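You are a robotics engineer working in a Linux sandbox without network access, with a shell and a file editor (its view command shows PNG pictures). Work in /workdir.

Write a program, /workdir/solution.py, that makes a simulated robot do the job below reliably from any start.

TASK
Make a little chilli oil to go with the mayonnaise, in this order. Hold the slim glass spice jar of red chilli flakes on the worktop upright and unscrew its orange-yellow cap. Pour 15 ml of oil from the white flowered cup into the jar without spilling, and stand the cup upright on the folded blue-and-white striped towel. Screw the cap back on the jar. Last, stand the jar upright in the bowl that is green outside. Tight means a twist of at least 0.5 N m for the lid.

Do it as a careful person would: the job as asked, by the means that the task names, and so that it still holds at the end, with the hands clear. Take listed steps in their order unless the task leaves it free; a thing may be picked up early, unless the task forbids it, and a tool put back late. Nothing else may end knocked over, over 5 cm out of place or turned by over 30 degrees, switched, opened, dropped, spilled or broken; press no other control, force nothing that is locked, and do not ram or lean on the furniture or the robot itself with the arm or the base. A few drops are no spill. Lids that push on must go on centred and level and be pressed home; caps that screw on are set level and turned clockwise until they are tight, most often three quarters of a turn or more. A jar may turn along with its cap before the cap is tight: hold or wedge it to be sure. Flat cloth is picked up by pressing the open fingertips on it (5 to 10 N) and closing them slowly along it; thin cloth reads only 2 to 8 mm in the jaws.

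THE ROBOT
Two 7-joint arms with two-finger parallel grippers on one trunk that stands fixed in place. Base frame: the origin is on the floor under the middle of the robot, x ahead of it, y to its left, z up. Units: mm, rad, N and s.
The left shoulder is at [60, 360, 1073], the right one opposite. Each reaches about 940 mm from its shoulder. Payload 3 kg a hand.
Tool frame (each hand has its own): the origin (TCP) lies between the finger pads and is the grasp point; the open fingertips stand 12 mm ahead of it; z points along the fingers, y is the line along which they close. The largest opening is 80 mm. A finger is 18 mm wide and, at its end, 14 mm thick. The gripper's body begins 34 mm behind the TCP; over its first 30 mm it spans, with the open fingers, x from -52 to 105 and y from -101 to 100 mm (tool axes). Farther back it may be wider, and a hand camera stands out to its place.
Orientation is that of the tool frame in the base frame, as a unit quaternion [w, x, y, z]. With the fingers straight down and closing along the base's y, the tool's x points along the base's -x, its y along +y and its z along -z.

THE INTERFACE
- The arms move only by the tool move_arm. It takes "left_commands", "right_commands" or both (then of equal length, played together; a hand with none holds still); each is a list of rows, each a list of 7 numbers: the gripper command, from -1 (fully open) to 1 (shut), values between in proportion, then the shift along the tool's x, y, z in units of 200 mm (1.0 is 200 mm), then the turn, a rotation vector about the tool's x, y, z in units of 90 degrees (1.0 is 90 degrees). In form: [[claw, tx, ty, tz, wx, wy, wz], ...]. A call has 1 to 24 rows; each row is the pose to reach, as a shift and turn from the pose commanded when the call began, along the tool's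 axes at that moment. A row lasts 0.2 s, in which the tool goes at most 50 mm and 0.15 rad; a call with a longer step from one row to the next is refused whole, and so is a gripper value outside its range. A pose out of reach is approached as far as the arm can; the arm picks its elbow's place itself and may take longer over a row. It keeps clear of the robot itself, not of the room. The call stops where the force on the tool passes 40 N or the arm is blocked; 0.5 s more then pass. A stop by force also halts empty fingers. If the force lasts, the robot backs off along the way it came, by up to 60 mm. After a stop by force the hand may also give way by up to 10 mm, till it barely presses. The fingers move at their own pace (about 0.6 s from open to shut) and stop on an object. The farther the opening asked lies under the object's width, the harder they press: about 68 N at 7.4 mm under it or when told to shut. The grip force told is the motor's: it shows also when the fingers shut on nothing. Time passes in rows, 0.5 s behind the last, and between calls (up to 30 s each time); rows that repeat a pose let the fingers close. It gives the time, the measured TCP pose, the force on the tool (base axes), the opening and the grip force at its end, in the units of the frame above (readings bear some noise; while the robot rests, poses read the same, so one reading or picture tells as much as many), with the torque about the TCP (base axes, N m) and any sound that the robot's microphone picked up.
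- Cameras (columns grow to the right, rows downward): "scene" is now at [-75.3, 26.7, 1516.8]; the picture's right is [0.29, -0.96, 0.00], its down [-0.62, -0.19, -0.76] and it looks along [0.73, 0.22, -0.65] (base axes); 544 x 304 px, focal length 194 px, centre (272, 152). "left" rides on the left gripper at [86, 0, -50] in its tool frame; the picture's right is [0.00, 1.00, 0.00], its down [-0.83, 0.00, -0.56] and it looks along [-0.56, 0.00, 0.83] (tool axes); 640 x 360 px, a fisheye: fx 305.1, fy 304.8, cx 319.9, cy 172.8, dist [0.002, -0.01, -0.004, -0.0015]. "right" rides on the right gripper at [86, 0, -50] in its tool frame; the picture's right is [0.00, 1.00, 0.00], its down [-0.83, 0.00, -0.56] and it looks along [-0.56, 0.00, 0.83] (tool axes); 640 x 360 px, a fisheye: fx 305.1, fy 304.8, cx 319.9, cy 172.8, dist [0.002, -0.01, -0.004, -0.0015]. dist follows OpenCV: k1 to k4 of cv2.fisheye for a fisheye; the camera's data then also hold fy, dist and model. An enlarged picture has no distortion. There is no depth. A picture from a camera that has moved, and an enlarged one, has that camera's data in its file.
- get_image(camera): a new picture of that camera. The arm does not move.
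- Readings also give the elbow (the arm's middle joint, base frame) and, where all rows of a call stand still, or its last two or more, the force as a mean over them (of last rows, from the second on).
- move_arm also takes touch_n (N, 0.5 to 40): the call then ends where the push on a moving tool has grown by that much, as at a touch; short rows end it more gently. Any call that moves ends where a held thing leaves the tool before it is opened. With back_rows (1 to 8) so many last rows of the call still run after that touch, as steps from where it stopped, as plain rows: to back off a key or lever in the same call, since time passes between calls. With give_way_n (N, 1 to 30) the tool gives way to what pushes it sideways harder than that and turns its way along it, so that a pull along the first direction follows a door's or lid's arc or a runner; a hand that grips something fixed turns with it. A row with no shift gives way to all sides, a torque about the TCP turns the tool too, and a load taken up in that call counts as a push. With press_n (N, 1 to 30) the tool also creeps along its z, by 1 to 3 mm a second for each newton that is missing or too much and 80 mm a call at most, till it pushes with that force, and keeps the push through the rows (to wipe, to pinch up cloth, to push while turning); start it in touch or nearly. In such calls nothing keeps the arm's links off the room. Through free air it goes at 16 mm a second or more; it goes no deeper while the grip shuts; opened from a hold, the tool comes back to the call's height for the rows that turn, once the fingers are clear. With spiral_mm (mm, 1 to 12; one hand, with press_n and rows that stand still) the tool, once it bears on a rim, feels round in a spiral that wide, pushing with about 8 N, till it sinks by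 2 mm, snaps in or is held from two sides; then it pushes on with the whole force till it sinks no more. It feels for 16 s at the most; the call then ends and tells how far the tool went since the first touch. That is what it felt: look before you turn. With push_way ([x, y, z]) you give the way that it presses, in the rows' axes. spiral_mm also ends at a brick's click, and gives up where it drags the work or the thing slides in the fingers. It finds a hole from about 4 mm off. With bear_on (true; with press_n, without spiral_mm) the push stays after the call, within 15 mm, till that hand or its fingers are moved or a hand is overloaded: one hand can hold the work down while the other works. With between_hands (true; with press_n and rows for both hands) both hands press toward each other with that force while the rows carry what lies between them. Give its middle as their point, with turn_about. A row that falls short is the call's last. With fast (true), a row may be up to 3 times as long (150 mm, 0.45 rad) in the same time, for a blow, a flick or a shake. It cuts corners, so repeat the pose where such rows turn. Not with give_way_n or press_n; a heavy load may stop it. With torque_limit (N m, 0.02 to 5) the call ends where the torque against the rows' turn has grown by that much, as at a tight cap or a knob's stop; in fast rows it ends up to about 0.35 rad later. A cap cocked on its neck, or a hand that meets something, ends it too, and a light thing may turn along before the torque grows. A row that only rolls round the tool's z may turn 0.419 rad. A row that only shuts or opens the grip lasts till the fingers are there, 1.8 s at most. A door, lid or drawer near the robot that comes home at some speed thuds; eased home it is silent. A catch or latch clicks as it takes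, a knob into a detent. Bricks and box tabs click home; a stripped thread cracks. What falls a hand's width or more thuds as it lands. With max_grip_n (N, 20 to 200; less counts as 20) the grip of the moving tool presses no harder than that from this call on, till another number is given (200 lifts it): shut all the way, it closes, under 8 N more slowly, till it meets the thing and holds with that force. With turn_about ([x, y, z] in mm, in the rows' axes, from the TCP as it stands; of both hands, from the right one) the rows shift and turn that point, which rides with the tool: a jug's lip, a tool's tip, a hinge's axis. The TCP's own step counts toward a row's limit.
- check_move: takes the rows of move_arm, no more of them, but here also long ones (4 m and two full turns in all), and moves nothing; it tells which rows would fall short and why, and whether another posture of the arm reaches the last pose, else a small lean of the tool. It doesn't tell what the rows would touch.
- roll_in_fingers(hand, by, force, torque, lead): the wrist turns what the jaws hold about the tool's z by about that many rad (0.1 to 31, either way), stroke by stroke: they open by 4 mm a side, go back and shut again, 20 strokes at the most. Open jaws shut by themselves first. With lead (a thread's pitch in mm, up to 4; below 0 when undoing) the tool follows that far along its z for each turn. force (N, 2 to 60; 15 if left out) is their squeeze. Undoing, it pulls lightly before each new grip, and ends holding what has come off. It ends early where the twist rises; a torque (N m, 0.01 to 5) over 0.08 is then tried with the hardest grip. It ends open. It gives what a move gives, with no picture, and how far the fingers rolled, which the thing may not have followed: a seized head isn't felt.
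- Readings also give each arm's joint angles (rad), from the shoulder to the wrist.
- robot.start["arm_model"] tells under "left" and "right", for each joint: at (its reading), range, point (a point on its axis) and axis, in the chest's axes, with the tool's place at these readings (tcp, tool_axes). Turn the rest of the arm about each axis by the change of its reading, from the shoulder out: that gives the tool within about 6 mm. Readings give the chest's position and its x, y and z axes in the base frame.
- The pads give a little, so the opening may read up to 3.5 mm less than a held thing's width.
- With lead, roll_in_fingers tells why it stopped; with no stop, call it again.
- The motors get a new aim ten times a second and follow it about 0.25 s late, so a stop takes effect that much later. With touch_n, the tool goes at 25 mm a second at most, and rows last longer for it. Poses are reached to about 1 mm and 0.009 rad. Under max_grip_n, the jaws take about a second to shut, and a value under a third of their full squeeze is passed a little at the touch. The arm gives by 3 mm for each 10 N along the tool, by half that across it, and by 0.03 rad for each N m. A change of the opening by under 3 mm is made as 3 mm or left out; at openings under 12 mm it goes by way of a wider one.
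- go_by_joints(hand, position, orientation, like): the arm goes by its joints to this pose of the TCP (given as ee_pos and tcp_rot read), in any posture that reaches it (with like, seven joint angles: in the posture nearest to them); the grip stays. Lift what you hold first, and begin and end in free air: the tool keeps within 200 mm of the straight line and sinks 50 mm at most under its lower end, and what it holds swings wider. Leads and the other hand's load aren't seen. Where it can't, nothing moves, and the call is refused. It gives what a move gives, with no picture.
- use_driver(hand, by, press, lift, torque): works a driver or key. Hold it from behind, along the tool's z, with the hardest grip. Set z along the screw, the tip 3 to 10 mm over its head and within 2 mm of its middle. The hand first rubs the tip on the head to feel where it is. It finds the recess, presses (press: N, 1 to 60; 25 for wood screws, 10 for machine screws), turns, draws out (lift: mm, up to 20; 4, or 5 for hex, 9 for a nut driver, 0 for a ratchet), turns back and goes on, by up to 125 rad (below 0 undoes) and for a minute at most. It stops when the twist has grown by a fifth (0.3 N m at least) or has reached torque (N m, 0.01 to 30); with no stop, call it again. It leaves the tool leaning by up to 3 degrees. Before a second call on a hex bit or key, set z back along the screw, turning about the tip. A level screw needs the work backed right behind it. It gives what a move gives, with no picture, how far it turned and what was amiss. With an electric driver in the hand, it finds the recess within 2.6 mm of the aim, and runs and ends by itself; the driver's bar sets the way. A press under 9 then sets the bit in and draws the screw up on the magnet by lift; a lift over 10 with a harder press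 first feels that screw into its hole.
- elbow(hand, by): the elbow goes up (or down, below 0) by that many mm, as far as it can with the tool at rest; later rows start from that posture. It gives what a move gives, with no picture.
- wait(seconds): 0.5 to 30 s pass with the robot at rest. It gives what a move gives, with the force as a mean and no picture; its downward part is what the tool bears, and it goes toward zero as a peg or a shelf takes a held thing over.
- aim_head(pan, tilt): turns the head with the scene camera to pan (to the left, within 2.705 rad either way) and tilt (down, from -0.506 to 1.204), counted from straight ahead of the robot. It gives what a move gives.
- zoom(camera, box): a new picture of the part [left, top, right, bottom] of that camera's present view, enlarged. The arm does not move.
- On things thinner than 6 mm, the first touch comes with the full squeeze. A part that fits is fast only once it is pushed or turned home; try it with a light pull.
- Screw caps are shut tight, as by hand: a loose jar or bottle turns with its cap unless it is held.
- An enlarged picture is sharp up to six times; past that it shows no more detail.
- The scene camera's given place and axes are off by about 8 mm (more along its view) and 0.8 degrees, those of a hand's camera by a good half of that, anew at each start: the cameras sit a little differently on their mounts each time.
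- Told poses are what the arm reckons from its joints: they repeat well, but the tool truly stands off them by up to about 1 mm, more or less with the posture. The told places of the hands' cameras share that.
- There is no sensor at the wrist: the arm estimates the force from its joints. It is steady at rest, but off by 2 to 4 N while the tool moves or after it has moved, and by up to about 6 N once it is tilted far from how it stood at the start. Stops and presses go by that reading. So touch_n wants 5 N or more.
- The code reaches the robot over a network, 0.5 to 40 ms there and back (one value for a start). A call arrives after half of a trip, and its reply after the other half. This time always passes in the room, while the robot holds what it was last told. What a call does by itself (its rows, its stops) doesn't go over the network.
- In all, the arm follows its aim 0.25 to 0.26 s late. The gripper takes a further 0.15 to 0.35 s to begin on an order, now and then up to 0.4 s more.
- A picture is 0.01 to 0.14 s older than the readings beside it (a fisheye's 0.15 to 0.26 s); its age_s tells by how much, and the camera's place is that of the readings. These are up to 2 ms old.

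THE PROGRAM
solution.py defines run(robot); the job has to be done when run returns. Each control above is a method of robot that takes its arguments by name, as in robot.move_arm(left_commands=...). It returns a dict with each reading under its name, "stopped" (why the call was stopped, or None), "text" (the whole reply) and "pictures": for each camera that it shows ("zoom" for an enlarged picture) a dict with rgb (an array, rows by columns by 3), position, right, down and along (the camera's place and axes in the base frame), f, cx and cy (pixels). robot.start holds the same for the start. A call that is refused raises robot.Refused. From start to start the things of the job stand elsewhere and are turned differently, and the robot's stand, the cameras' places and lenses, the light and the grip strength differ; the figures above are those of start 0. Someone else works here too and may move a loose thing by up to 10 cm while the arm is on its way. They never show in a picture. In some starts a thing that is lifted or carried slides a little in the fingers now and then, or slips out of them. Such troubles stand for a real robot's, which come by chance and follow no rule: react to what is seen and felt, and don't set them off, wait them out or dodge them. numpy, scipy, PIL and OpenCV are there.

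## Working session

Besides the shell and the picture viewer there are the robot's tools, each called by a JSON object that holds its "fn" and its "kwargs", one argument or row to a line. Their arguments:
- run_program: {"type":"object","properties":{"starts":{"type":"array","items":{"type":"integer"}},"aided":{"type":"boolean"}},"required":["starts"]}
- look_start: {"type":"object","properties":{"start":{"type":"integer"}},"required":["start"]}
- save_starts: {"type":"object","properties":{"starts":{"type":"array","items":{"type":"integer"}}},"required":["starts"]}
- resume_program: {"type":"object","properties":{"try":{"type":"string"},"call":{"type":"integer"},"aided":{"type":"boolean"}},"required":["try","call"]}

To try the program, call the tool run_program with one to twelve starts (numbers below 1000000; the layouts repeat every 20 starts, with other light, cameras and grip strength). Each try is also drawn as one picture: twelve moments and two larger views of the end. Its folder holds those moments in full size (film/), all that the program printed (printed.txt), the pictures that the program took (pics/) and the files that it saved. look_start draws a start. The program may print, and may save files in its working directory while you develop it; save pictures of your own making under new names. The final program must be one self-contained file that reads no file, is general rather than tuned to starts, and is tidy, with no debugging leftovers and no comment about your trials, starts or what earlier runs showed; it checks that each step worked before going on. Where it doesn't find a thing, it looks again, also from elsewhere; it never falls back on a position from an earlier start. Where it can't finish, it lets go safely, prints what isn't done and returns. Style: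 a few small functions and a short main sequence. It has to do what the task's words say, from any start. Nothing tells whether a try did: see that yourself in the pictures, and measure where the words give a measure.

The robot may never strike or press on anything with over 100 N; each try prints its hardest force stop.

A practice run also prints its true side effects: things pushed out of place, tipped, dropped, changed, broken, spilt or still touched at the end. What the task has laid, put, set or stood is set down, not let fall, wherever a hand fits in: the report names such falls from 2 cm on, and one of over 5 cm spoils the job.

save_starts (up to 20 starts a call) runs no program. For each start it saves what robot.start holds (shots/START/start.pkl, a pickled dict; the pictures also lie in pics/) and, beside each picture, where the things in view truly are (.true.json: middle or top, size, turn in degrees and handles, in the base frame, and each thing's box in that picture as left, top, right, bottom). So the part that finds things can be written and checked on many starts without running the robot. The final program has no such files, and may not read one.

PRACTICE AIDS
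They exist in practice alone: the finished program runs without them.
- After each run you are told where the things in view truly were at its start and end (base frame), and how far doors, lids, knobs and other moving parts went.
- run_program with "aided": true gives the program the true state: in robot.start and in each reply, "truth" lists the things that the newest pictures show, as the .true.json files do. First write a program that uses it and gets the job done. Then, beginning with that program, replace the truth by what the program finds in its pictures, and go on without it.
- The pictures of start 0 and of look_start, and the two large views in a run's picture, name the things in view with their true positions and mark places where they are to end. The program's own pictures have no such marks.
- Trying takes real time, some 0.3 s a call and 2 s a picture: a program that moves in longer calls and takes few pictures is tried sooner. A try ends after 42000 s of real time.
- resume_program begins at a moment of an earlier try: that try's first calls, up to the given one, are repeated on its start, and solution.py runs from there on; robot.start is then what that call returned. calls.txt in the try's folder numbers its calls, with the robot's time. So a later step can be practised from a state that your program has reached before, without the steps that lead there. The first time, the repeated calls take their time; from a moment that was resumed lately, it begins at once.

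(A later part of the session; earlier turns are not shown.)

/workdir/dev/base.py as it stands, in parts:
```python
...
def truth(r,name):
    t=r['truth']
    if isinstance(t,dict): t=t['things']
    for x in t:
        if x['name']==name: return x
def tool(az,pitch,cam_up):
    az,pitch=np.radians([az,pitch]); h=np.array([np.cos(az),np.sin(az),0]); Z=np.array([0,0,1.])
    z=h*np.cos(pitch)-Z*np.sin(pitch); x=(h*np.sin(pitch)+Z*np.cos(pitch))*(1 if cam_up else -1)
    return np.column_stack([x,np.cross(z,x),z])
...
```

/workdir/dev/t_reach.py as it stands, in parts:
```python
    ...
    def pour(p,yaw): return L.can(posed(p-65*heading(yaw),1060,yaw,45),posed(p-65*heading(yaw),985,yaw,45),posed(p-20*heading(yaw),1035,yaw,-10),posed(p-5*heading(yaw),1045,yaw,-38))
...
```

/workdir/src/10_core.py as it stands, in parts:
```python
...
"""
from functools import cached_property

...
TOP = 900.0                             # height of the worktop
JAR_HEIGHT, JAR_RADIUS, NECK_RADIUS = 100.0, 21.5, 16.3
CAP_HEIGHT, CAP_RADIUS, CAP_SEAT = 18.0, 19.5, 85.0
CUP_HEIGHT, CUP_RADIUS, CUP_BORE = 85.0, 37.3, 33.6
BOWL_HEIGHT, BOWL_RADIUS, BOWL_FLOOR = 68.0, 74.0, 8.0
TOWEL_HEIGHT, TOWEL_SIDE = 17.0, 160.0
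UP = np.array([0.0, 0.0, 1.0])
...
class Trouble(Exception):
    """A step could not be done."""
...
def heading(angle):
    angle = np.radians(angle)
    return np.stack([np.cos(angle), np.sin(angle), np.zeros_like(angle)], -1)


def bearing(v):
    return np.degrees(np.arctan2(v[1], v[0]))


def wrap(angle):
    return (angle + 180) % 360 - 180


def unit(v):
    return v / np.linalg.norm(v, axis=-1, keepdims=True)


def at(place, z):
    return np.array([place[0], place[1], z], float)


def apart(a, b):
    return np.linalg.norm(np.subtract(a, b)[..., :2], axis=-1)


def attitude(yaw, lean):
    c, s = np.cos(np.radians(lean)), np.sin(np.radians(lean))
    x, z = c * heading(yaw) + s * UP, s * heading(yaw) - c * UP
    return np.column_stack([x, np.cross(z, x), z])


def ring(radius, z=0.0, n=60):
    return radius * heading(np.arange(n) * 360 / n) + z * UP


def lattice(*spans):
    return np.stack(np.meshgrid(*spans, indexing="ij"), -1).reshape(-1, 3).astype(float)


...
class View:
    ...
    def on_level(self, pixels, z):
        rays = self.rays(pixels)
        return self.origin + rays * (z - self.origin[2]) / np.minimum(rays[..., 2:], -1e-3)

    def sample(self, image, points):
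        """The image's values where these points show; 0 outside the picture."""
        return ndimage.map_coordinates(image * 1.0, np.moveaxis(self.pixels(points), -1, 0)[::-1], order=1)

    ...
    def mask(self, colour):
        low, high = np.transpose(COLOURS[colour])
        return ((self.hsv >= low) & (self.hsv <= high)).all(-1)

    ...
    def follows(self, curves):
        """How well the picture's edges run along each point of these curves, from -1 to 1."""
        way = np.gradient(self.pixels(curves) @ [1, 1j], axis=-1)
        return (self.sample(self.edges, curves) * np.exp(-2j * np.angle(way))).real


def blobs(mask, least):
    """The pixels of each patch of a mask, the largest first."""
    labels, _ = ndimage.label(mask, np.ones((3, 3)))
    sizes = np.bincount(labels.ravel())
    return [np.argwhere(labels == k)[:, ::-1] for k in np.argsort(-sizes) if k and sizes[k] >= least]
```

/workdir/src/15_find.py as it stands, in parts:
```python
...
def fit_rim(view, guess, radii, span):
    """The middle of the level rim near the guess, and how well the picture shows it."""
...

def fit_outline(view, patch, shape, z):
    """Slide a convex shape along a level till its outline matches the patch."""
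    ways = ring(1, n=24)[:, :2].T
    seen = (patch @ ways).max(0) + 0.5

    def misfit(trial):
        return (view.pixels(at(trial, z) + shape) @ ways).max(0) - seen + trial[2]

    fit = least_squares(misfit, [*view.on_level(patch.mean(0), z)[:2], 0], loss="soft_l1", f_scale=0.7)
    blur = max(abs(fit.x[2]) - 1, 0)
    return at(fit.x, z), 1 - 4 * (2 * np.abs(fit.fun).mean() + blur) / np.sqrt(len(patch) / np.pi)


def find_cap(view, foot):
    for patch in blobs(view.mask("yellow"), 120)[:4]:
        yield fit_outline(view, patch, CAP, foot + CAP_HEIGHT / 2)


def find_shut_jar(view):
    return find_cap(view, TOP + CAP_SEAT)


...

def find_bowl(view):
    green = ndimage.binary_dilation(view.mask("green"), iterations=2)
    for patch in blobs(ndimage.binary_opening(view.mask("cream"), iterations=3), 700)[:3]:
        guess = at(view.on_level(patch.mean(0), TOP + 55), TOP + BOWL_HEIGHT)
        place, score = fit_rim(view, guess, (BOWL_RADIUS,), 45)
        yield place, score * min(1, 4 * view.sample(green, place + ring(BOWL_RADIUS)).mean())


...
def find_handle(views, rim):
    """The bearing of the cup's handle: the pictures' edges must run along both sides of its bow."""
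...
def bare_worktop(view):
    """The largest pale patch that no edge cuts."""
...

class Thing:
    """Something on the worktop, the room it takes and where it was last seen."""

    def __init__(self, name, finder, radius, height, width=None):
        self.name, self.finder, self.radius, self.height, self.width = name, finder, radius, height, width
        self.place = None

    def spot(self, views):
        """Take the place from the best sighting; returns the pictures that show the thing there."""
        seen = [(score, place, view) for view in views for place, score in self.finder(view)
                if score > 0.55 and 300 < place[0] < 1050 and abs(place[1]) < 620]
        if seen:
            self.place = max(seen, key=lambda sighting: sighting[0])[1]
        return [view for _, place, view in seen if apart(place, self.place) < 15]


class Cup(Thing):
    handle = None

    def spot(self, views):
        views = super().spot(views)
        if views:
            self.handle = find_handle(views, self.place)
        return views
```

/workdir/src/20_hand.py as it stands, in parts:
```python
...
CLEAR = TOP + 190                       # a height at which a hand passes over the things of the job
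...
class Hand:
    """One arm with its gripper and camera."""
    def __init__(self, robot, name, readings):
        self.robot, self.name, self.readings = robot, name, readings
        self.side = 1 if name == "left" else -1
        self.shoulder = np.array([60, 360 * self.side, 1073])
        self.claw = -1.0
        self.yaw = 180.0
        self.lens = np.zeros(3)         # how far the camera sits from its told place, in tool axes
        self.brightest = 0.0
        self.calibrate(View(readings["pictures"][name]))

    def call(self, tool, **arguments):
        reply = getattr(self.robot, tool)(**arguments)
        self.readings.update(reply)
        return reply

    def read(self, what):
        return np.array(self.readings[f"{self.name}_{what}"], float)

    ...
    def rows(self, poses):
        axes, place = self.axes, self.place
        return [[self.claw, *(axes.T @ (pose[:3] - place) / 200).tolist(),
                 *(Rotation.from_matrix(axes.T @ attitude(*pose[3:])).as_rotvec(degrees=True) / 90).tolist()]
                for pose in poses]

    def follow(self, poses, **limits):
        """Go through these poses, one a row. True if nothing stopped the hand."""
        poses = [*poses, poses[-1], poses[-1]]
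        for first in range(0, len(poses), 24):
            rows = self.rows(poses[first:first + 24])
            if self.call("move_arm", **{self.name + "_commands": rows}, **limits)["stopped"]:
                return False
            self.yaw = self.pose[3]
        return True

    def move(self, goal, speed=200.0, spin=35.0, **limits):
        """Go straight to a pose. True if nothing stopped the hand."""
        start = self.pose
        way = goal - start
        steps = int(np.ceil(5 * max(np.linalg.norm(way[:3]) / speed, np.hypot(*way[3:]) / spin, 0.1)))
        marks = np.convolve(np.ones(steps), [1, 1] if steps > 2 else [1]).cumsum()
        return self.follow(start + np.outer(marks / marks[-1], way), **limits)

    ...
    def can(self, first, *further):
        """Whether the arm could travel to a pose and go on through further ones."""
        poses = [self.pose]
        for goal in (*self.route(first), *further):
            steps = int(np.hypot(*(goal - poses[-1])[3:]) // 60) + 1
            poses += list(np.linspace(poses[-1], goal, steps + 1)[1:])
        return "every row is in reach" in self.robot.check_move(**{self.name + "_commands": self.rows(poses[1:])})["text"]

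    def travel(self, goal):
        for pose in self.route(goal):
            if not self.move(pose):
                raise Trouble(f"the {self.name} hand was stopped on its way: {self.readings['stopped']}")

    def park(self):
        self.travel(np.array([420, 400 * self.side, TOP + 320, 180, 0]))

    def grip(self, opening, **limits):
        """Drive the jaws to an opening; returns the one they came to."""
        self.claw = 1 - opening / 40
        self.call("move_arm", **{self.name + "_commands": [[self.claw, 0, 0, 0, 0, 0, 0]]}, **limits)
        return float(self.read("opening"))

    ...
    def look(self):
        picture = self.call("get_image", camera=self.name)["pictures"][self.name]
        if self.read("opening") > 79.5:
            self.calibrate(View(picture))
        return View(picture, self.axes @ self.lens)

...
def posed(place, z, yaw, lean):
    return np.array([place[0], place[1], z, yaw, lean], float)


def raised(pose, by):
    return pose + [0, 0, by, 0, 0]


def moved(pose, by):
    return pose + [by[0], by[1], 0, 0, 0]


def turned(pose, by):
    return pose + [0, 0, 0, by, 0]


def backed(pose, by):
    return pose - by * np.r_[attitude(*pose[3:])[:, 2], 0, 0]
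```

```bash
cd /workdir; cp -r src src_old2; python3 - <<'E'
import re
def sub(f,a,b):
    s=open(f).read(); assert a in s,(f,a); open(f,'w').write(s.replace(a,b,1))
f='src/10_core.py'
sub(f,'CUP_HEIGHT, CUP_RADIUS, CUP_BORE = 85.0, 37.3, 33.6','CUP_HEIGHT, CUP_RADIUS, CUP_BORE = 85.0, 37.3, 33.75')
sub(f,'''        return (self.sample(self.edges, curves) * np.exp(-2j * np.angle(way))).real
''','''        return (self.sample(self.edges, curves) * np.exp(-2j * np.angle(way))).real

    def trace(self, curve, reach):
        """The rays to the sharpest edge that runs within so many pixels of a curve."""
        middle = self.pixels(curve)
        across = unit(np.gradient(middle, axis=0))[:, ::-1] * [1, -1]
        pixels = middle[:, None] + np.arange(-reach, reach, 0.2)[:, None] * across[:, None]
        shade = ndimage.map_coordinates(np.log(self.rgb[..., 2] + 40.0), pixels.T[::-1], order=1, mode="nearest").T
        sharpest = abs(ndimage.gaussian_filter(shade, (1.5, 5), (0, 1))).argmax(1)
        return self.rays(pixels[range(len(curve)), sharpest][((middle > reach) & (middle < self.size - reach)).all(1)])
''')
f='src/15_find.py'
s=open(f).read()
a=s.index('def find_shut_jar'); b=s.index('def find_bowl')
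s=s[:a]+'''def find_mouth(view):
    flakes = ndimage.binary_dilation(view.mask("red"), iterations=2)
    for patch in blobs(flakes, 150)[:3]:
        guess = at(view.on_level(patch.mean(0), TOP + 60), TOP + JAR_HEIGHT)
        place, score = fit_rim(view, guess, (NECK_RADIUS,), 24)
        yield place, score * min(1, 2 * view.sample(flakes, at(place, TOP + 66) + ring(10)).mean())


def find_cup(view):
    for patch in blobs(view.mask("olive"), 40)[:3]:
        for foot in (TOP, TOP + TOWEL_HEIGHT):
            guess = at(view.on_level(patch.mean(0), foot + 30), foot + CUP_HEIGHT)
            yield fit_rim(view, guess, (CUP_BORE, CUP_RADIUS), 42)


'''+s[b:]
s=s.replace('''def fit_outline(''','''def fit_circle(view, middle, axes, radius, reach):
    """Shift a circle till it lies on the edge near it. Returns its middle, and the share of it that fits."""
    rays, normal = view.trace(middle + ring(radius, n=240) @ axes.T, reach), axes[:, 2]

    def misfit(trial):
        way = trial - view.origin
        return np.linalg.norm(rays * (way @ normal / (rays @ normal))[:, None] - way, axis=1) - radius

    fit = least_squares(misfit, middle, loss="cauchy", f_scale=0.15)
    return fit.x, np.mean(abs(fit.fun) < 0.3)


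def fit_outline(''',1)
s=s[:s.index('class Thing:')]+'''class Thing:
    """Something on the worktop, the room it takes and where it was last seen."""

    def __init__(self, name, finder, radius, height, width=None):
        self.name, self.finder, self.radius, self.height, self.width = name, finder, radius, height, width
        self.place = None

    def spot(self, views):
        """Take the place from the best sighting; returns the pictures that show the thing there."""
        seen = [(score, place, view) for view in views for place, score in self.finder(view)
                if score > 0.55 and 280 < place[0] < 1050 and abs(place[1]) < 650]
        if seen:
            self.place = max(seen, key=lambda sighting: sighting[0])[1]
        return list({view for _, place, view in seen if apart(place, self.place) < 15})

    def bulk(self):
        """Upright cylinders (place, radius, top) that hold the thing."""
        return [(self.place, self.radius, TOP + self.height)]


class Jar(Thing):
    def __init__(self):
        super().__init__("jar", self.find, JAR_RADIUS + 2, JAR_HEIGHT + 7, 2 * CAP_RADIUS)
        self.state = "tight"            # or "loose", or "open"

    def find(self, view):
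        return find_mouth(view) if self.state == "open" else find_cap(view, TOP + CAP_SEAT + 4 * (self.state == "loose"))

    def spot(self, views):
        if self.state != "tight" and len(views) > 1:
            capped = any(score > 0.55 for view in views for _, score in find_cap(view, TOP + CAP_SEAT + 4))
            self.state = "loose" if capped else "open"
        return super().spot(views)


class Cup(Thing):
    def __init__(self):
        super().__init__("cup", find_cup, 72, CUP_HEIGHT, 2 * CUP_RADIUS)
        self.handle = None

    def spot(self, views):
        views = super().spot(views)
        if views:
            self.handle = find_handle(views, self.place)
        return views

    def bulk(self):
        return [(self.place, CUP_RADIUS + 3, self.place[2]), (self.place + 54 * heading(self.handle), 20, self.place[2] - 5)]


'''
open(f,'w').write(s)

f='src/20_hand.py'
sub(f,'''        self.brightest = 0.0
''','''        self.brightest = 0.0
        self.trail = []                 # the poses through which it has carried what it holds
''')
sub(f,'''        reply = getattr(self.robot, tool)(**arguments)
        self.readings''','''        try:
            reply = getattr(self.robot, tool)(**arguments)
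        except self.robot.Refused as refusal:
            raise Trouble(f"the {self.name} arm refused: {refusal}") from None
        self.readings''')
sub(f,'''            rows = self.rows(poses[first:first + 24])
            if self.call("move_arm", **{self.name + "_commands": rows}, **limits)["stopped"]:
                return False
            self.yaw = self.pose[3]
''','''            part = poses[first:first + 24]
            reply = self.call("move_arm", **{self.name + "_commands": self.rows(part)}, **limits)
            if np.abs(self.pose - part[-1]).max() > 8 or reply["stopped"]:
                return False
''')
sub(f,'''        return "every row is in reach" in self.robot.check_move(**{self.name + "_commands": self.rows(poses[1:])})["text"]
''','''        return "every row is in reach" in self.robot.check_move(**{self.name + "_commands": self.rows(poses[1:])})["text"]
''')
sub(f,'''hand was stopped on its way: {self.readings['stopped']}")''','''hand did not get through")''')
E
cat > src/30_kitchen.py <<'E'
# ---------------------------------------------------------------- the worktop

# Balls (x, y, z in tool axes, radius) that fill an open hand and its wrist.
HAND_PARTS = np.array([
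    (0, 47, 2, 12), (0, -47, 2, 12), (0, 68, -22, 16), (0, -68, -22, 16), (0, 85, -54, 20), (0, -85, -54, 20),
    (0, 45, -54, 20), (0, -45, -54, 20), (-34, 0, -65, 22), (87, 0, -51, 27), (0, 0, -110, 55), (0, 0, -165, 55),
    (0, 0, -220, 70), (0, 0, -290, 70)])

# Where the hands look at the worktop from (x, y, yaw, lean); the later ones serve when a thing is not found.
VANTAGES = [
    [("right", 540, -190, 180, 30), ("left", 540, 260, 180, 30), ("right", 610, -120, 180, 8),
     ("left", 640, 210, 180, 4)],
    [("right", 560, -330, 180, 20), ("left", 620, 90, 180, 22), ("left", 700, 130, 165, 0), ("left", 640, 380, 180, 12)],
    [("left", 470, 330, 150, 15), ("right", 470, -40, 210, 25), ("right", 480, -300, 200, 0)],
]
SPOTS = lattice(np.arange(280, 900, 10), np.arange(-400, 500, 10), [TOP])


def room(poses, bulks):
    """The least gap between a hand at these poses and upright cylinders."""
    balls = np.array([pose[:3] + HAND_PARTS[:, :3] @ attitude(*pose[3:]).T for pose in poses])
    return min((np.maximum(apart(balls, place) - radius, balls[..., 2] - top) - HAND_PARTS[:, 3]).min()
               for place, radius, top in bulks)


def gap(places, bulks):
    """The least level distance between these places and upright cylinders."""
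    return min(np.min(apart(places, place)) - radius for place, radius, _ in bulks)


class Kitchen:
    """The two hands and what is known of the things."""

    def __init__(self, robot):
        readings = dict(robot.start)
        self.left, self.right = Hand(robot, "left", readings), Hand(robot, "right", readings)
        self.jar, self.cup = Jar(), Cup()
        self.cap = Thing("cap", lambda view: find_cap(view, TOP), CAP_RADIUS, CAP_HEIGHT, 2 * CAP_RADIUS)
        self.bowl = Thing("bowl", find_bowl, BOWL_RADIUS + 2, BOWL_HEIGHT)
        self.towel = Thing("towel", find_towel, 0.7 * TOWEL_SIDE, TOWEL_HEIGHT)
        self.leeway = None              # for each of the SPOTS, how far the worktop is bare round it
        self.shunned = []               # spots that no hand could bring a thing to
        self.oil_to_keep = None         # the depth of oil that is to stay in the cup

    def survey(self):
        """Find the things and map the bare worktop."""
        views, missing = [], [self.jar, self.cap, self.cup, self.bowl, self.towel]
        for vantages in VANTAGES:
            for name, x, y, yaw, lean in vantages:
                hand = getattr(self, name)
                hand.travel(np.array([x, y, TOP + 320, yaw, lean]))
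                views.append(hand.look())
                if vantages is not VANTAGES[0]:
                    hand.park()
            self.left.park()
            self.right.park()
            missing = [thing for thing in missing if not thing.spot(views)]
            if not missing or missing == [self.cap] and self.jar.state != "open":
                bare = np.any([view.sample(bare_worktop(view), SPOTS) > 0.5 for view in views], 0)
                self.leeway = 10 * ndimage.distance_transform_edt(np.pad(bare.reshape(-1, 90), 1))[1:-1, 1:-1].ravel()
                return
        raise Trouble(f"the {missing[-1].name} is nowhere to be seen")

    def bare_spots(self, leeway, x, y):
        """Places within these ranges with that much bare worktop round them."""
        inside = ((SPOTS >= (x[0], y[0], 0)) & (SPOTS <= (x[1], y[1], TOP)) & (SPOTS % 20 == 0)).all(1)
        return [spot for spot in SPOTS[inside & (self.leeway >= leeway)]
                if all(apart(spot, shunned) > 70 for shunned in self.shunned)]

    def others(self, *but):
        """What a hand or a carried thing must keep clear of."""
        things = [self.jar, self.cup, self.bowl] + [self.cap] * (self.jar.state == "open")
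        return [bulk for thing in things if thing not in but for bulk in thing.bulk()]

    def way(self, thing, start, goal):
        """The poses that carry a thing low from start to goal, round the others if they are in the way."""
        def margin(*stops):
            line = np.concatenate([np.linspace(a[:3], b[:3], 16) for a, b in zip(stops, stops[1:])])
            return gap(line, self.others(thing)) - thing.radius

        enough = min(15, margin(start, start) - 2, margin(goal, goal) - 2)
        if margin(start, goal) > enough:
            return [goal]
        vias = [via for via in self.bare_spots(20, (340, 760), (-300, 420)) if margin(start, via, goal) > enough]
        if not vias:
            raise Trouble(f"there is no free way for the {thing.name}")
        via = min(vias, key=lambda via: apart(via, start[:3]) + apart(via, goal[:3]))
        return [np.r_[via[:2], (start[2:] + goal[2:]) / 2], goal]


E
cat > src/40_handling.py <<'E'
# ---------------------------------------------------------------- taking, carrying and setting down

LIFT = 25                               # things are carried this low over the worktop


def sight(hand, thing, vantage):
    """Look at the thing from close by, and follow it till the hand is lined up. Returns how far it was off."""
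    planned = thing.place
    for _ in range(3):
        before = thing.place
        hand.travel(moved(vantage, before - planned))
        if not thing.spot([hand.look()]) or apart(thing.place, planned) > 25 or thing.place[2] != planned[2]:
            raise Trouble(f"the {thing.name} is not where it was")
        if apart(thing.place, before) < 4:
            break
    return thing.place - planned


def take(hand, thing, pose, standoff=60, width=None, vantage=None):
    """Correct the pose by a close look, go in and grip. Returns the pose."""
    pose = moved(pose, sight(hand, thing, backed(pose, standoff) if vantage is None else vantage))
    hand.grip(min(thing.width + 14, 80))
    if vantage is not None:
        hand.travel(backed(pose, standoff))
    hand.move(backed(pose, 35), speed=80)
    if not hand.move(pose, touch_n=12):
        raise Trouble(f"the hand met something at the {thing.name}")
    if abs(hand.grip(0) - (width or thing.width)) > 4:
        raise Trouble(f"the fingers missed the {thing.name}")
    hand.trail = [pose]
    return pose


def carry(hand, thing, poses):
    for pose in poses:
        if not hand.move(pose, speed=90, spin=25) or abs(hand.read("opening") - thing.width) > 8:
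            raise Trouble(f"the {thing.name} slipped or met something")
        hand.trail.append(pose)


def set_down(hand, pose):
    """Lower what the hand holds till it stands. Returns how far above the pose that was."""
    if hand.move(raised(pose, 5), touch_n=10):
        hand.move(raised(pose, -4), speed=6, touch_n=6)
    return hand.place[2] - pose[2]


def let_go(hand):
    hand.grip(min(hand.read("opening") + 14, 80))
    hand.trail = []
    hand.move(backed(hand.pose, 60), speed=100)
    hand.grip(80)


def clear_hands(kitchen):
    """Put back whatever is being carried, let go and withdraw."""
    for hand in (kitchen.right, kitchen.left):
        if len(hand.trail) > 1 and hand.read("opening") > 15:
            for pose in hand.trail[:0:-1]:
                hand.move(pose, speed=60, spin=20)
            set_down(hand, hand.trail[0])
        if hand.claw > -1:
            let_go(hand)
        hand.park()


def confirm(hand, thing, goal):
    if not thing.spot([hand.look()]) or apart(thing.place, goal) > 25:
        raise Trouble(f"the {thing.name} does not stand where it was put")
    hand.park()


def ways_from_above(kitchen, thing, start, end, turns):
    """Hands and poses that could bring a thing from one gripping point to another, the handiest first."""
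    hands = sorted((kitchen.right, kitchen.left), key=lambda hand: apart([start, end], hand.shoulder).max())
    for lean in (0, -15) if min(start[2], end[2]) < TOP + 40 else (0, -15, -30):
        for hand in hands:
            here, there = (180 + bearing(place - hand.shoulder) for place in (start, end))
            if turns:
                across = [wrap(thing.handle + angle - here) for angle in (0, 180, 30, -30, 150, -150)]
                yaws = sorted(((here + by, here + by + turn) for by in across for turn in turns),
                              key=lambda pair: max(abs(pair[0] - here), abs(pair[1] - there)))[:4]
            else:
                yaws = [(here + by, there + by) for by in (0, 35, -35, 70, -70)]
            for first, last in yaws:
                yield hand, np.r_[start, first, lean], np.r_[end, last, lean]


def take_from_above(kitchen, thing, height, goal, turns=(), lift=LIFT):
    """Grip a thing at this height so that the fingers can go on to the goal. Returns the hand and both its poses."""
    bulks = kitchen.others(thing) if thing is kitchen.cup else kitchen.others(kitchen.jar, kitchen.cap)
    for hand, start, end in ways_from_above(kitchen, thing, at(thing.place, height), goal, turns):
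        if room([start, end], bulks) > 8 and hand.can(backed(start, 60), start, raised(start, lift), raised(end, lift), end):
            return hand, take(hand, thing, start), end
    kitchen.shunned.append(goal)
    raise Trouble(f"no hand can move the {thing.name}")


def shift(kitchen, thing, goal, turns=()):
    """Move the shut jar or the cup to another place on the worktop."""
    height = TOP + (GRIP_CAP if thing is kitchen.jar else CUP_HEIGHT - 14)
    hand, start, end = take_from_above(kitchen, thing, height, at(goal, height), turns)
    carry(hand, thing, [raised(start, LIFT), *kitchen.way(thing, raised(start, LIFT), raised(end, LIFT))])
    set_down(hand, end)
    let_go(hand)
    confirm(hand, thing, goal)


def move_cup_aside(kitchen, work_spot, poses):
    """Stand the cup clear of these poses; if possible so that the left hand can take it to pour."""
    cup = kitchen.cup
    spots = [spot for spot in kitchen.bare_spots(55, (380, 800), (-300, 330)) + [cup.place]
             if apart(spot, work_spot) > 165 and gap(spot, kitchen.others(cup)) > cup.radius + 30
             and room(poses, [(spot, cup.radius, TOP + cup.height)]) > 20]
    if not spots:
        raise Trouble("there is no free place for the cup")

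    def cost(spot):
        return apart(spot, cup.place) + 400 * (spot[1] < -150 or spot[0] > 670 + min(spot[1], 0) / 2)

    shift(kitchen, cup, min(spots, key=cost), [wrap(handle - cup.handle) for handle in (30, 60, 90)])


E
cat > src/50_cap.py <<'E'
# ---------------------------------------------------------------- the cap

GRIP_CAP = CAP_SEAT + 11                # height of the fingers on the cap of the standing jar
ON_NECK, ON_WORKTOP = TOP + CAP_SEAT + 19, TOP + 15     # and on the loose cap, from above
STROKE, RISE = 66, 0.6                  # one swing of the hand, and the thread's rise in it


def working_poses(place, yaw):
    """The left hand holds the jar from the side; the right one swings round the cap, slanted away from it."""
    first = max(220, yaw - 50)
    return [posed(place - 4 * heading(yaw), TOP + 63, yaw, 84),
            *(posed(place, TOP + GRIP_CAP + 1.5, first + turn, -50) for turn in (0, STROKE / 2, STROKE))]


def working_room(place, yaw):
    hold, *swing = working_poses(place, yaw)
    return [hold, backed(hold, 45), backed(hold, 90), *swing, *(backed(pose, 60) for pose in swing)]


def choose_work_spot(kitchen):
    """Where to work on the jar, and the holding hand's yaw, with room for the cup on the towel too."""
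    jar, cup = kitchen.jar, kitchen.cup
    fixed = kitchen.bowl.bulk() + [(kitchen.towel.place, cup.radius, TOP + TOWEL_HEIGHT + CUP_HEIGHT)]
    spots = kitchen.bare_spots(50, (480, 660), (-80, 180))
    if 465 < jar.place[0] < 675 and -95 < jar.place[1] < 195:
        spots.append(jar.place)

    def cost(choice):
        place, yaw = choice
        poses = working_room(place, yaw)
        cup_gap = room(poses, cup.bulk()) * (apart(place, cup.place) > 150)
        return (25 * max(25 - room(poses, fixed), 0) + min(25 * max(25 - cup_gap, 0), 250)
                + 150 * (place is not jar.place) + 0.4 * apart(place, (540, 50, 0)) + abs(yaw - 275) / 2)

    if not spots:
        raise Trouble("there is no free place to work")
    return min(((place, yaw) for place in spots for yaw in range(250, 301, 10)), key=cost)


def clear_work_spot(kitchen):
    place, yaw = choose_work_spot(kitchen)
    poses = working_room(place, yaw)
    if room(poses, kitchen.cup.bulk()) < 14 or apart(place, kitchen.cup.place) < 150:
        move_cup_aside(kitchen, place, poses)
    if place is not kitchen.jar.place:
        shift(kitchen, kitchen.jar, place)


def grip_jar_and_cap(kitchen, swing):
    """Take the jar with the left hand, and its cap with the right one at the start of this swing."""
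    jar, others = kitchen.jar, kitchen.others(kitchen.jar)
    gaps = {yaw: min(room(working_room(jar.place, yaw), others), 30) for yaw in (270, 280, 260, 290, 250, 300)}
    yaw = max(gaps, key=gaps.get)
    if gaps[yaw] < 3:
        raise Trouble("there is no room for the hands at the jar")
    take(kitchen.left, jar, working_poses(jar.place, yaw)[0], standoff=90, width=2 * JAR_RADIUS - 1)
    _, first, middle, last = working_poses(jar.place, yaw)
    above = posed(jar.place + 70 * heading(middle[3]), CLEAR, middle[3], -25)
    return take(kitchen.right, jar, first if swing > 0 else raised(last, 2), vantage=above)


def regrip(hand, pose):
    hand.grip(2 * CAP_RADIUS + 10)
    if not hand.move(pose) or abs(hand.grip(0) - 2 * CAP_RADIUS) > 4:
        raise Trouble("the fingers lost the cap")


def is_free(hand):
    """Pull at the cap a little: off its thread, it follows the hand."""
    pose = hand.pose
    free = hand.move(raised(pose, 8), speed=8, touch_n=8) and hand.place[2] > pose[2] + 6
    hand.move(pose, speed=15)
    return free


def unscrew(hand, pose, strokes):
    """Swing the gripped cap anticlockwise, these many times and on till it is off its thread."""
    for stroke in range(1, strokes + 7):
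        pose = raised(pose, RISE * (stroke <= strokes))
        if not hand.move(turned(pose, STROKE), spin=25):
            raise Trouble("the cap does not turn")
        if stroke >= strokes and is_free(hand):
            return
        regrip(hand, pose)
    raise Trouble("the cap does not come off")


def tighten(hand, pose):
    """Swing the gripped cap clockwise under a light push till its twist has stopped the hand twice."""
    turn, stops, seated = 0, 0, False
    for _ in range(14):
        swing, twist = (STROKE / 2, 0.9) if seated else (STROKE, 0.55)
        end = raised(turned(pose, -swing), -1.5 - RISE)
        hand.follow(np.linspace(raised(pose, -1.5), end, 22), torque_limit=twist)
        seated = "torque" in str(hand.readings["stopped"])
        turn, stops = turn + pose[3] - hand.pose[3], stops + seated
        if stops == 2:
            break
        pose = raised(pose, -RISE * (turn < 330))
        regrip(hand, pose)
    else:
        raise Trouble("the cap does not get tight")
    if turn < 170:
        regrip(hand, turned(pose, -STROKE))
        unscrew(hand, turned(pose, -STROKE), 4)
        raise Trouble("the cap sat askew")


def lay_cap_down(kitchen):
    jar, cap = kitchen.jar, kitchen.cap
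    spots = [spot for spot in kitchen.bare_spots(50, (400, 760), (-260, 200)) if gap(spot, kitchen.others()) > 115]
    if not spots:
        raise Trouble("there is no free place for the cap")
    goal = min(spots, key=lambda spot: apart(spot, jar.place - (0, 140, 0)))
    hand, start, end = take_from_above(kitchen, jar, ON_NECK, at(goal, ON_WORKTOP))
    carry(hand, cap, [raised(start, 20), raised(end, ON_NECK - ON_WORKTOP + 20), raised(end, 25)])
    set_down(hand, end)
    let_go(hand)
    jar.state = "open"
    confirm(hand, cap, goal)


def put_cap_on(kitchen):
    jar, cap = kitchen.jar, kitchen.cap
    hand, start, end = take_from_above(kitchen, cap, ON_WORKTOP, at(jar.place, ON_NECK))
    carry(hand, cap, [raised(start, ON_NECK - ON_WORKTOP + 25), raised(moved(end, -45 * heading(end[3])), 25)])
    before = jar.place
    if not jar.spot([hand.look()]) or apart(jar.place, before) > 25:
        raise Trouble("the jar is not where it was")
    end = moved(end, jar.place - before)
    carry(hand, cap, [raised(end, 25)])
    if set_down(hand, end) > 5:
        raise Trouble("the cap does not go over the neck")
    let_go(hand)
    jar.state = "loose"
    confirm(hand, jar, end[:3])


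E
cat > src/60_pour.py <<'E'
# ---------------------------------------------------------------- the oil

DOSE = 15.0                             # ml
ML_PER_MM = 3.3                         # of the oil's depth in the cup
CUP_DEPTH, BRIM = 82.5, 2.2             # the oil stops running when it stands this high over the lip
POURING_LEAN, POURING_GRIP = 44, 12     # the fingers take the cup this far under its rim
CUP_VIEW = [165, 50, 475, 360]          # the part of the hand's picture that shows the held cup


def tilt_for(depth, brim):
    """The tilt at which oil that deep in the upright cup stands so high over the lip."""
    tilts, x = np.radians(np.arange(85, 10, -0.5))[:, None], np.linspace(-CUP_BORE, CUP_BORE, 200)
    depths = np.maximum(CUP_DEPTH - (CUP_BORE - x) * np.tan(tilts) + brim / np.cos(tilts), 0)
    return np.interp(depth, np.average(depths, 1, np.sqrt(CUP_BORE ** 2 - x ** 2)), np.degrees(tilts[:, 0]))


class HeldCup:
    """The cup in the left hand, as the hand's camera sees it. It must still stand when this is made."""

    def __init__(self, hand, rim):
        self.hand = hand
        self.upright = standing = hand.pose[4]          # the hand's lean at which the cup is upright
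        self.rim = hand.axes.T @ (rim - hand.place)     # the rim's middle, in tool axes
        self.skew = 0.0                                 # how far the camera sees an upright cup lean
        self.gauge()
        self.skew, self.upright = standing - self.upright, standing

    def axes(self):
        """Toward the lip, sideways and toward the cup's floor."""
        return attitude(self.hand.pose[3], self.hand.pose[4] - self.upright)

    def find_rim(self):
        """A new picture, the rim's middle, and that point in the camera's axes."""
        view, axes = self.hand.look_closely(CUP_VIEW), self.axes()
        shifts = lattice(np.arange(-8, 8.1, 0.5), np.arange(-1, 1.1, 0.5), np.arange(-4, 12))
        middles = self.hand.place + self.hand.axes @ self.rim + shifts @ axes.T
        rims = np.array([ring(CUP_BORE, n=40), ring(CUP_RADIUS, n=40)]) @ axes.T
        rim, share = fit_circle(view, middles[view.follows(middles[:, None, None] + rims).mean((1, 2)).argmax()],
                                axes, CUP_BORE, 9)
        if share < 0.5:
            raise Trouble("the cup is not to be seen in the hand")
        return view, rim, view.axes.T @ (rim - view.origin)

    def gauge(self):
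        """Measure how the upright cup sits in the fingers, and how deep its oil is."""
        view, rim, self.seen = self.find_rim()
        oil, share = fit_circle(view, rim + 60 * self.axes()[:, 2], np.eye(3), CUP_BORE, 30)
        if share < 0.5:
            raise Trouble("the oil is not to be seen")
        yaw, lean = self.hand.pose[3:]
        self.upright = lean + self.skew - np.degrees(np.arctan2((oil - rim) @ heading(yaw), (rim - oil)[2]))
        self.rim = self.hand.axes.T @ (rim - self.hand.place)
        self.depth = CUP_DEPTH - np.linalg.norm(oil - rim)

    def has_slid(self):
        return np.linalg.norm(self.find_rim()[2] - self.seen) > 0.3

    def pose(self, mouth, yaw, tilt, back=0.0):
        """The hand's pose for this tilt: the lip as near the mouth's middle as the cup's wall lets it."""
        c, s = np.cos(np.radians(tilt)), np.sin(np.radians(tilt))
        rise = min((2.5 + (NECK_RADIUS - 3) * c) / max(s, 0.1), 12)
        short = NECK_RADIUS + (2.5 - rise * s) / c + max(0, 8 - tilt / 4) + back
        rim = at(mouth, TOP + JAR_HEIGHT + rise) - short * heading(yaw) - CUP_RADIUS * attitude(yaw, -tilt)[:, 0]
        return np.r_[rim - attitude(yaw, self.upright - tilt) @ self.rim, yaw, self.upright - tilt]

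    def tip(self, mouth, yaw, keep):
        """Tilt slowly till only this depth of oil can stay, let it run, and come upright again."""
        brink, last = tilt_for(self.depth, -2), tilt_for(keep, BRIM)
        tilt = 0.0
        try:
            for _ in range(40):
                quick = tilt < brink - 1
                goal = min(tilt + 20, brink) if quick else min(tilt + 1, (tilt + last) / 2 + 0.15)
                tilts = np.linspace(tilt, goal, 12 if quick else 6)[1:]
                steady = self.hand.follow([self.pose(mouth, yaw, t, max(0, 15 - t / 2)) for t in tilts])
                tilt = self.upright - self.hand.pose[4]
                if not steady or self.has_slid():
                    return
                if tilt > last - 0.15:
                    return self.hand.call("wait", seconds=5)
        finally:
            self.hand.follow([self.pose(mouth, yaw, t) for t in np.linspace(tilt, max(tilt - 12, 0), 5)[1:]])
            self.hand.call("wait", seconds=1.5)
            self.hand.follow([self.pose(mouth, yaw, t, max(0, 15 - t / 2)) for t in np.linspace(max(tilt - 12, 0), 0, 22)])
            self.hand.call("wait", seconds=4)


def pouring_poses(mouth, yaw):
    """Roughly where the hand is before, during and at the end of a pour."""
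    return [posed(mouth - back * heading(yaw), TOP + height, yaw, POURING_LEAN - tilt)
            for back, height, tilt in ((110, 98, 0), (62, 98, 0), (25, 130, 55), (8, 143, 78))]


def ways_to_pour(kitchen):
    """Poses that take the cup with its handle toward the wrist, each with the yaw to pour at."""
    hand, cup, jar = kitchen.left, kitchen.cup, kitchen.jar
    options = [(yaw, wrap(cup.handle + 180 + off - yaw), off) for yaw in (235, 60) for off in (0, 20, -20, 40, -40)]
    for yaw, turn, _ in sorted(options, key=lambda option: abs(option[1]) + abs(option[2]) / 2):
        pose = posed(cup.place, cup.place[2] - POURING_GRIP, yaw + turn, POURING_LEAN)
        pouring = pouring_poses(jar.place, yaw)
        if (abs(turn) < 80 and room([pose, backed(pose, 60)], kitchen.others(cup)) > 10
                and room(pouring, kitchen.others(cup, jar)) > 10
                and hand.can(backed(pose, 60), pose, raised(pose, LIFT), *pouring)):
            yield pose, yaw


def take_cup(kitchen):
    """Take the cup as for pouring; if it stands wrong for that, move it first. Returns the yaw to pour at."""
    for again in (False, True):
        if again:
            move_cup_aside(kitchen, kitchen.jar.place, [posed(kitchen.jar.place, CLEAR, 0, 0)])
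        for pose, yaw in ways_to_pour(kitchen):
            take(kitchen.left, kitchen.cup, pose)
            return yaw
    raise Trouble("the left hand cannot take the cup")


def towel_is_under(hand, towel):
    """The held cup hides much of the towel: its stripes must show ahead of the cup, and nowhere far from it."""
    view = hand.look()
    stripes = ndimage.binary_opening(view.mask("blue"), np.ones((2, 2)))
    reach = apart(view.on_level(np.argwhere(stripes)[:, ::-1], towel.place[2]), towel.place)
    return np.sum(reach < 75) > 100 and np.mean(reach > towel.radius + 20) < 0.05


E
cat > src/90_main.py <<'E'
# ---------------------------------------------------------------- the job
# Each step can be taken up again from wherever a mishap has left the things.

def open_jar(kitchen):
    if kitchen.jar.state == "tight":
        clear_work_spot(kitchen)
        unscrew(kitchen.right, grip_jar_and_cap(kitchen, STROKE), 6)
        kitchen.jar.state = "loose"
        kitchen.jar.place = kitchen.jar.place + 4 * UP
        clear_hands(kitchen)
    if kitchen.jar.state == "loose":
        lay_cap_down(kitchen)


def pour_oil(kitchen):
    hand, cup, jar = kitchen.left, kitchen.cup, kitchen.jar
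    yaw = take_cup(kitchen)
    held = HeldCup(hand, cup.place)
    kitchen.oil_to_keep = kitchen.oil_to_keep or held.depth - DOSE / ML_PER_MM
    start, beside = raised(hand.pose, LIFT), held.pose(jar.place, yaw, 0, back=50)
    carry(hand, cup, [start, *kitchen.way(cup, start, beside)])
    for _ in range(6):
        held.gauge()
        if (held.depth - kitchen.oil_to_keep) * ML_PER_MM < 2.5:
            return carry(hand, cup, [held.pose(jar.place, yaw, 0, back=50)])
        carry(hand, cup, [held.pose(jar.place, yaw, 0, back=15)])
        before = jar.place
        if not jar.spot([hand.look()]) or apart(jar.place, before) > 10:
            raise Trouble("the jar is not where it was")
        held.tip(jar.place, yaw, kitchen.oil_to_keep)
    raise Trouble("the oil does not run")


def stand_cup_on_towel(kitchen):
    hand, cup, towel = kitchen.left, kitchen.cup, kitchen.towel
    if not hand.trail:
        if apart(cup.place, towel.place) < 40:
            return
        take_cup(kitchen)
        carry(hand, cup, [raised(hand.pose, LIFT)])
    start = hand.pose
    ends = [posed(towel.place, towel.place[2] + CUP_HEIGHT - POURING_GRIP, start[3] + turn, start[4])
            for turn in (0, -30, 30, -60, 60, -90, 90)]
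    end = next((end for end in ends if room([end, backed(end, 60)], kitchen.others(cup)) > 10
                and hand.can(start, raised(end, 15), backed(end, 60))), None)
    if end is None:
        raise Trouble("the cup cannot be brought to the towel")
    carry(hand, cup, [raised(start, end[2] + 15 - start[2])])
    carry(hand, cup, kitchen.way(cup, hand.pose, raised(end, 15)))
    if not towel_is_under(hand, towel):
        raise Trouble("the towel is not where it was")
    set_down(hand, end)
    let_go(hand)
    confirm(hand, cup, towel.place)


def shut_jar(kitchen):
    if kitchen.jar.state == "open":
        put_cap_on(kitchen)
    tighten(kitchen.right, grip_jar_and_cap(kitchen, -STROKE))
    kitchen.jar.state = "tight"
    kitchen.jar.place = kitchen.jar.place - 4 * UP
    clear_hands(kitchen)


def stand_jar_in_bowl(kitchen):
    jar, bowl = kitchen.jar, kitchen.bowl
    if apart(jar.place, bowl.place) < 30:
        return
    over = BOWL_HEIGHT + 18 - BOWL_FLOOR
    hand, start, end = take_from_above(kitchen, jar, TOP + GRIP_CAP, at(bowl.place, TOP + BOWL_FLOOR + GRIP_CAP), lift=over)
    beside = posed(bowl.place + 125 * unit(at(start, 0) - at(end, 0)), start[2] + LIFT, *end[3:])
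    carry(hand, jar, [raised(start, LIFT), *kitchen.way(jar, raised(start, LIFT), beside),
                      raised(beside, end[2] + over - beside[2]), raised(end, over)])
    before = bowl.place
    if not bowl.spot([hand.look()]):
        raise Trouble("the bowl is not where it was")
    end = moved(end, bowl.place - before)
    carry(hand, jar, [raised(end, over), raised(end, 25)])
    set_down(hand, end)
    let_go(hand)
    confirm(hand, jar, bowl.place)


def persist(kitchen, step, tries=5):
    """Do a step; after a mishap let go, look at everything again and take it up anew. True once it is done."""
    for attempt in range(tries):
        try:
            if attempt:
                kitchen.survey()
            step(kitchen)
            return True
        except Trouble as trouble:
            print(f"{step.__name__}: {trouble}")
            with suppress(Trouble):
                clear_hands(kitchen)
    return False


def run(robot):
    kitchen = Kitchen(robot)
    steps = [Kitchen.survey, open_jar, pour_oil, stand_cup_on_towel, shut_jar, stand_jar_in_bowl]
    while steps and persist(kitchen, steps[0]):
        steps.pop(0)
    print("Not done: " + ", ".join(step.__name__.replace("_", " ") for step in steps) if steps else "All done.")
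E
sed -i 's/^from functools import cached_property/from contextlib import suppress\nfrom functools import cached_property/' src/10_core.py
cat > /tmp/c1.py <<'E'
exec(open('dev/ld.py').read())
class FH:
    def __init__(s,v): s.set(v)
    def set(s,v): s.v=v; s.place=v.tcp; s.axes=v.tool; x,y,z=v.tool.T; s.pose=np.r_[v.tcp,bearing(y)+90,np.degrees(np.arctan2(x[2],-z[2]))]
    def look_closely(s,b): return s.v
for s in (0,5,7,17):
    D=views(f'015_start{s}'); Z=[v for v in D['views'] if getattr(v,'tag',None) and v.dist is None]
    h=FH(Z[0]); t0=time.time(); held=HeldCup(h,Z[0].tcp+Z[0].tool@D['held']['rim_in_hand']); d0=held.depth
    print(s,'skew %.2f depth %.2f'%(held.skew,d0),held.rim,'%.2fs'%(time.time()-t0),end=' ')
    h.set(Z[1]); held.gauge(); print('before %.2f up %.2f'%(held.depth,held.upright),end=' ')
    sl=[]
    for v in Z[2:-1:3]: h.set(v); sl.append(np.linalg.norm(held.find_rim()[2]-held.seen))
    tl=max(held.upright-FH(v).pose[4] for v in Z[-6:-2]); tl2=held.upright-FH(Z[-3]).pose[4]
    h.set(Z[-1]); held.gauge(); print('slide %.2f after %.2f up %.2f'%(max(sl),held.depth,held.upright),'ml %.1f'%((d0-held.depth)*ML_PER_MM),'tilt max %.2f end %.2f model %.2f onset %.1f'%(tl,tl2,tilt_for(held.depth,BRIM),tilt_for(d0,0)))
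    J=at([v.truth['jar'] for v in D['views'] if v.step=='pour_test' and 'jar' in v.truth][0],1000)
    o=''
    for v in D['views']:
        if v.dist is not None and v.step in('mouth_views','pour_test','stand_cup_on_towel','put_cap_on') and (abs(v.pixels(J)-[320,180])<[300,170]).all():
            r=sorted(find_mouth(v),key=lambda r:-r[1])
            o+=f' {v.step[:5]}:'+(f'{apart(r[0][0],J):.1f}({r[0][1]:.2f})' if r else '-')
    print('   mouth',o)
    for v in D['views']:
        if v.step=='stand_cup_on_towel':
            T=v.truth.get('towel'); 
            print('   cup',[(p,round(sc,2)) for p,sc in find_cup(v)][:2],v.truth.get('cup'),end='')
            if v.opening<79 and T is not None:
                st=ndimage.binary_opening(v.mask("blue"),np.ones((2,2))); r=apart(v.on_level(np.argwhere(st)[:,::-1],917),T); print(' towel',(r<75).sum(),(r>132).mean().round(3),len(r),end='')
            print()
E
python3 /tmp/c1.py
```

```text
0 skew -0.31 depth 23.81 [ 8.64  0.51 -9.45] 0.09s before 23.82 up 44.12 slide 0.10 after 18.92 up 44.12 ml 16.2 tilt max 68.18 end 68.13 model 69.08 onset 62.7
   mouth  pour_:0.5(0.76) pour_:3.6(0.85) pour_:0.1(0.87) pour_:0.8(0.73) put_c:6.4(0.00)
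   cup [(array([687.76, 449.77, 985.  ]), np.float64(0.44)), (array([ 699.98,  429.05, 1002.  ]), np.float64(0.35))] [698.55 452.02 968.  ] towel 3532 0.0 8008
   cup [(array([690.87, 449.93, 985.  ]), np.float64(0.64)), (array([ 698.27,  452.59, 1002.  ]), np.float64(0.96))] [697.76 452.08 959.  ]
5 skew -0.55 depth 24.64 [ 9.17  0.23 -9.49] 0.07s before 24.65 up 44.15 slide 0.06 after 24.20 up 44.23 ml 1.5 tilt max 56.17 end 56.11 model 64.88 onset 62.1
   mouth  mouth:0.6(0.85) mouth:0.4(0.83) pour_:0.6(0.69) pour_:0.6(0.86) pour_:0.8(0.75) pour_:0.8(0.80) put_c:7.6(0.00)
   cup [(array([691.  , 346.02, 985.  ]), np.float64(0.35)), (array([ 704.99,  338.91, 1002.  ]), np.float64(0.34))] [698.63 339.29 970.  ] towel 5494 0.0 9641
   cup [(array([693.74, 336.56, 985.  ]), np.float64(0.63)), (array([ 700.4 ,  339.63, 1002.  ]), np.float64(0.94))] [699.63 339.29 959.  ]
7 skew -0.10 depth 24.54 [ 8.47  0.21 -9.1 ] 0.07s before 24.58 up 43.76 slide 0.13 after 19.50 up 43.96 ml 16.6 tilt max 67.61 end 67.25 model 68.59 onset 62.2
   mouth  mouth:0.5(0.82) mouth:0.9(0.84) pour_:1.3(0.79) pour_:3.8(0.82) pour_:1.1(0.82) pour_:1.6(0.81) put_c:24.4(0.18) put_c:5.8(0.00)
   cup [(array([475.93, 349.35, 985.  ]), np.float64(0.4)), (array([ 490.94,  341.66, 1002.  ]), np.float64(0.35))] [485.64 342.61 970.  ] towel 5124 0.0 8912
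   cup [(array([480.77, 339.31, 985.  ]), np.float64(0.61)), (array([ 486.33,  343.88, 1002.  ]), np.float64(0.96))] [486.64 342.61 959.  ]
17 skew -0.62 depth 22.69 [ 9.14  0.98 -9.52] 0.07s before 22.75 up 43.79 slide 0.12 after 17.66 up 43.95 ml 16.6 tilt max 69.11 end 69.08 model 70.14 onset 63.6
   mouth  mouth:1.3(0.86) mouth:1.0(0.87) pour_:0.8(0.81) pour_:4.3(0.80) pour_:1.2(0.89) pour_:0.6(0.83) put_c:51.5(0.23) put_c:6.9(0.00)
   cup [(array([543.63, 319.96, 985.  ]), np.float64(0.4)), (array([ 545.1 ,  333.87, 1002.  ]), np.float64(0.37))] [541.96 335.56 969.  ] towel 4564 0.0 8170
   cup [(array([535.28, 332.75, 985.  ]), np.float64(0.69)), (array([ 541.16,  335.81, 1002.  ]), np.float64(0.94))] [541.96 335.56 959.  ]
```

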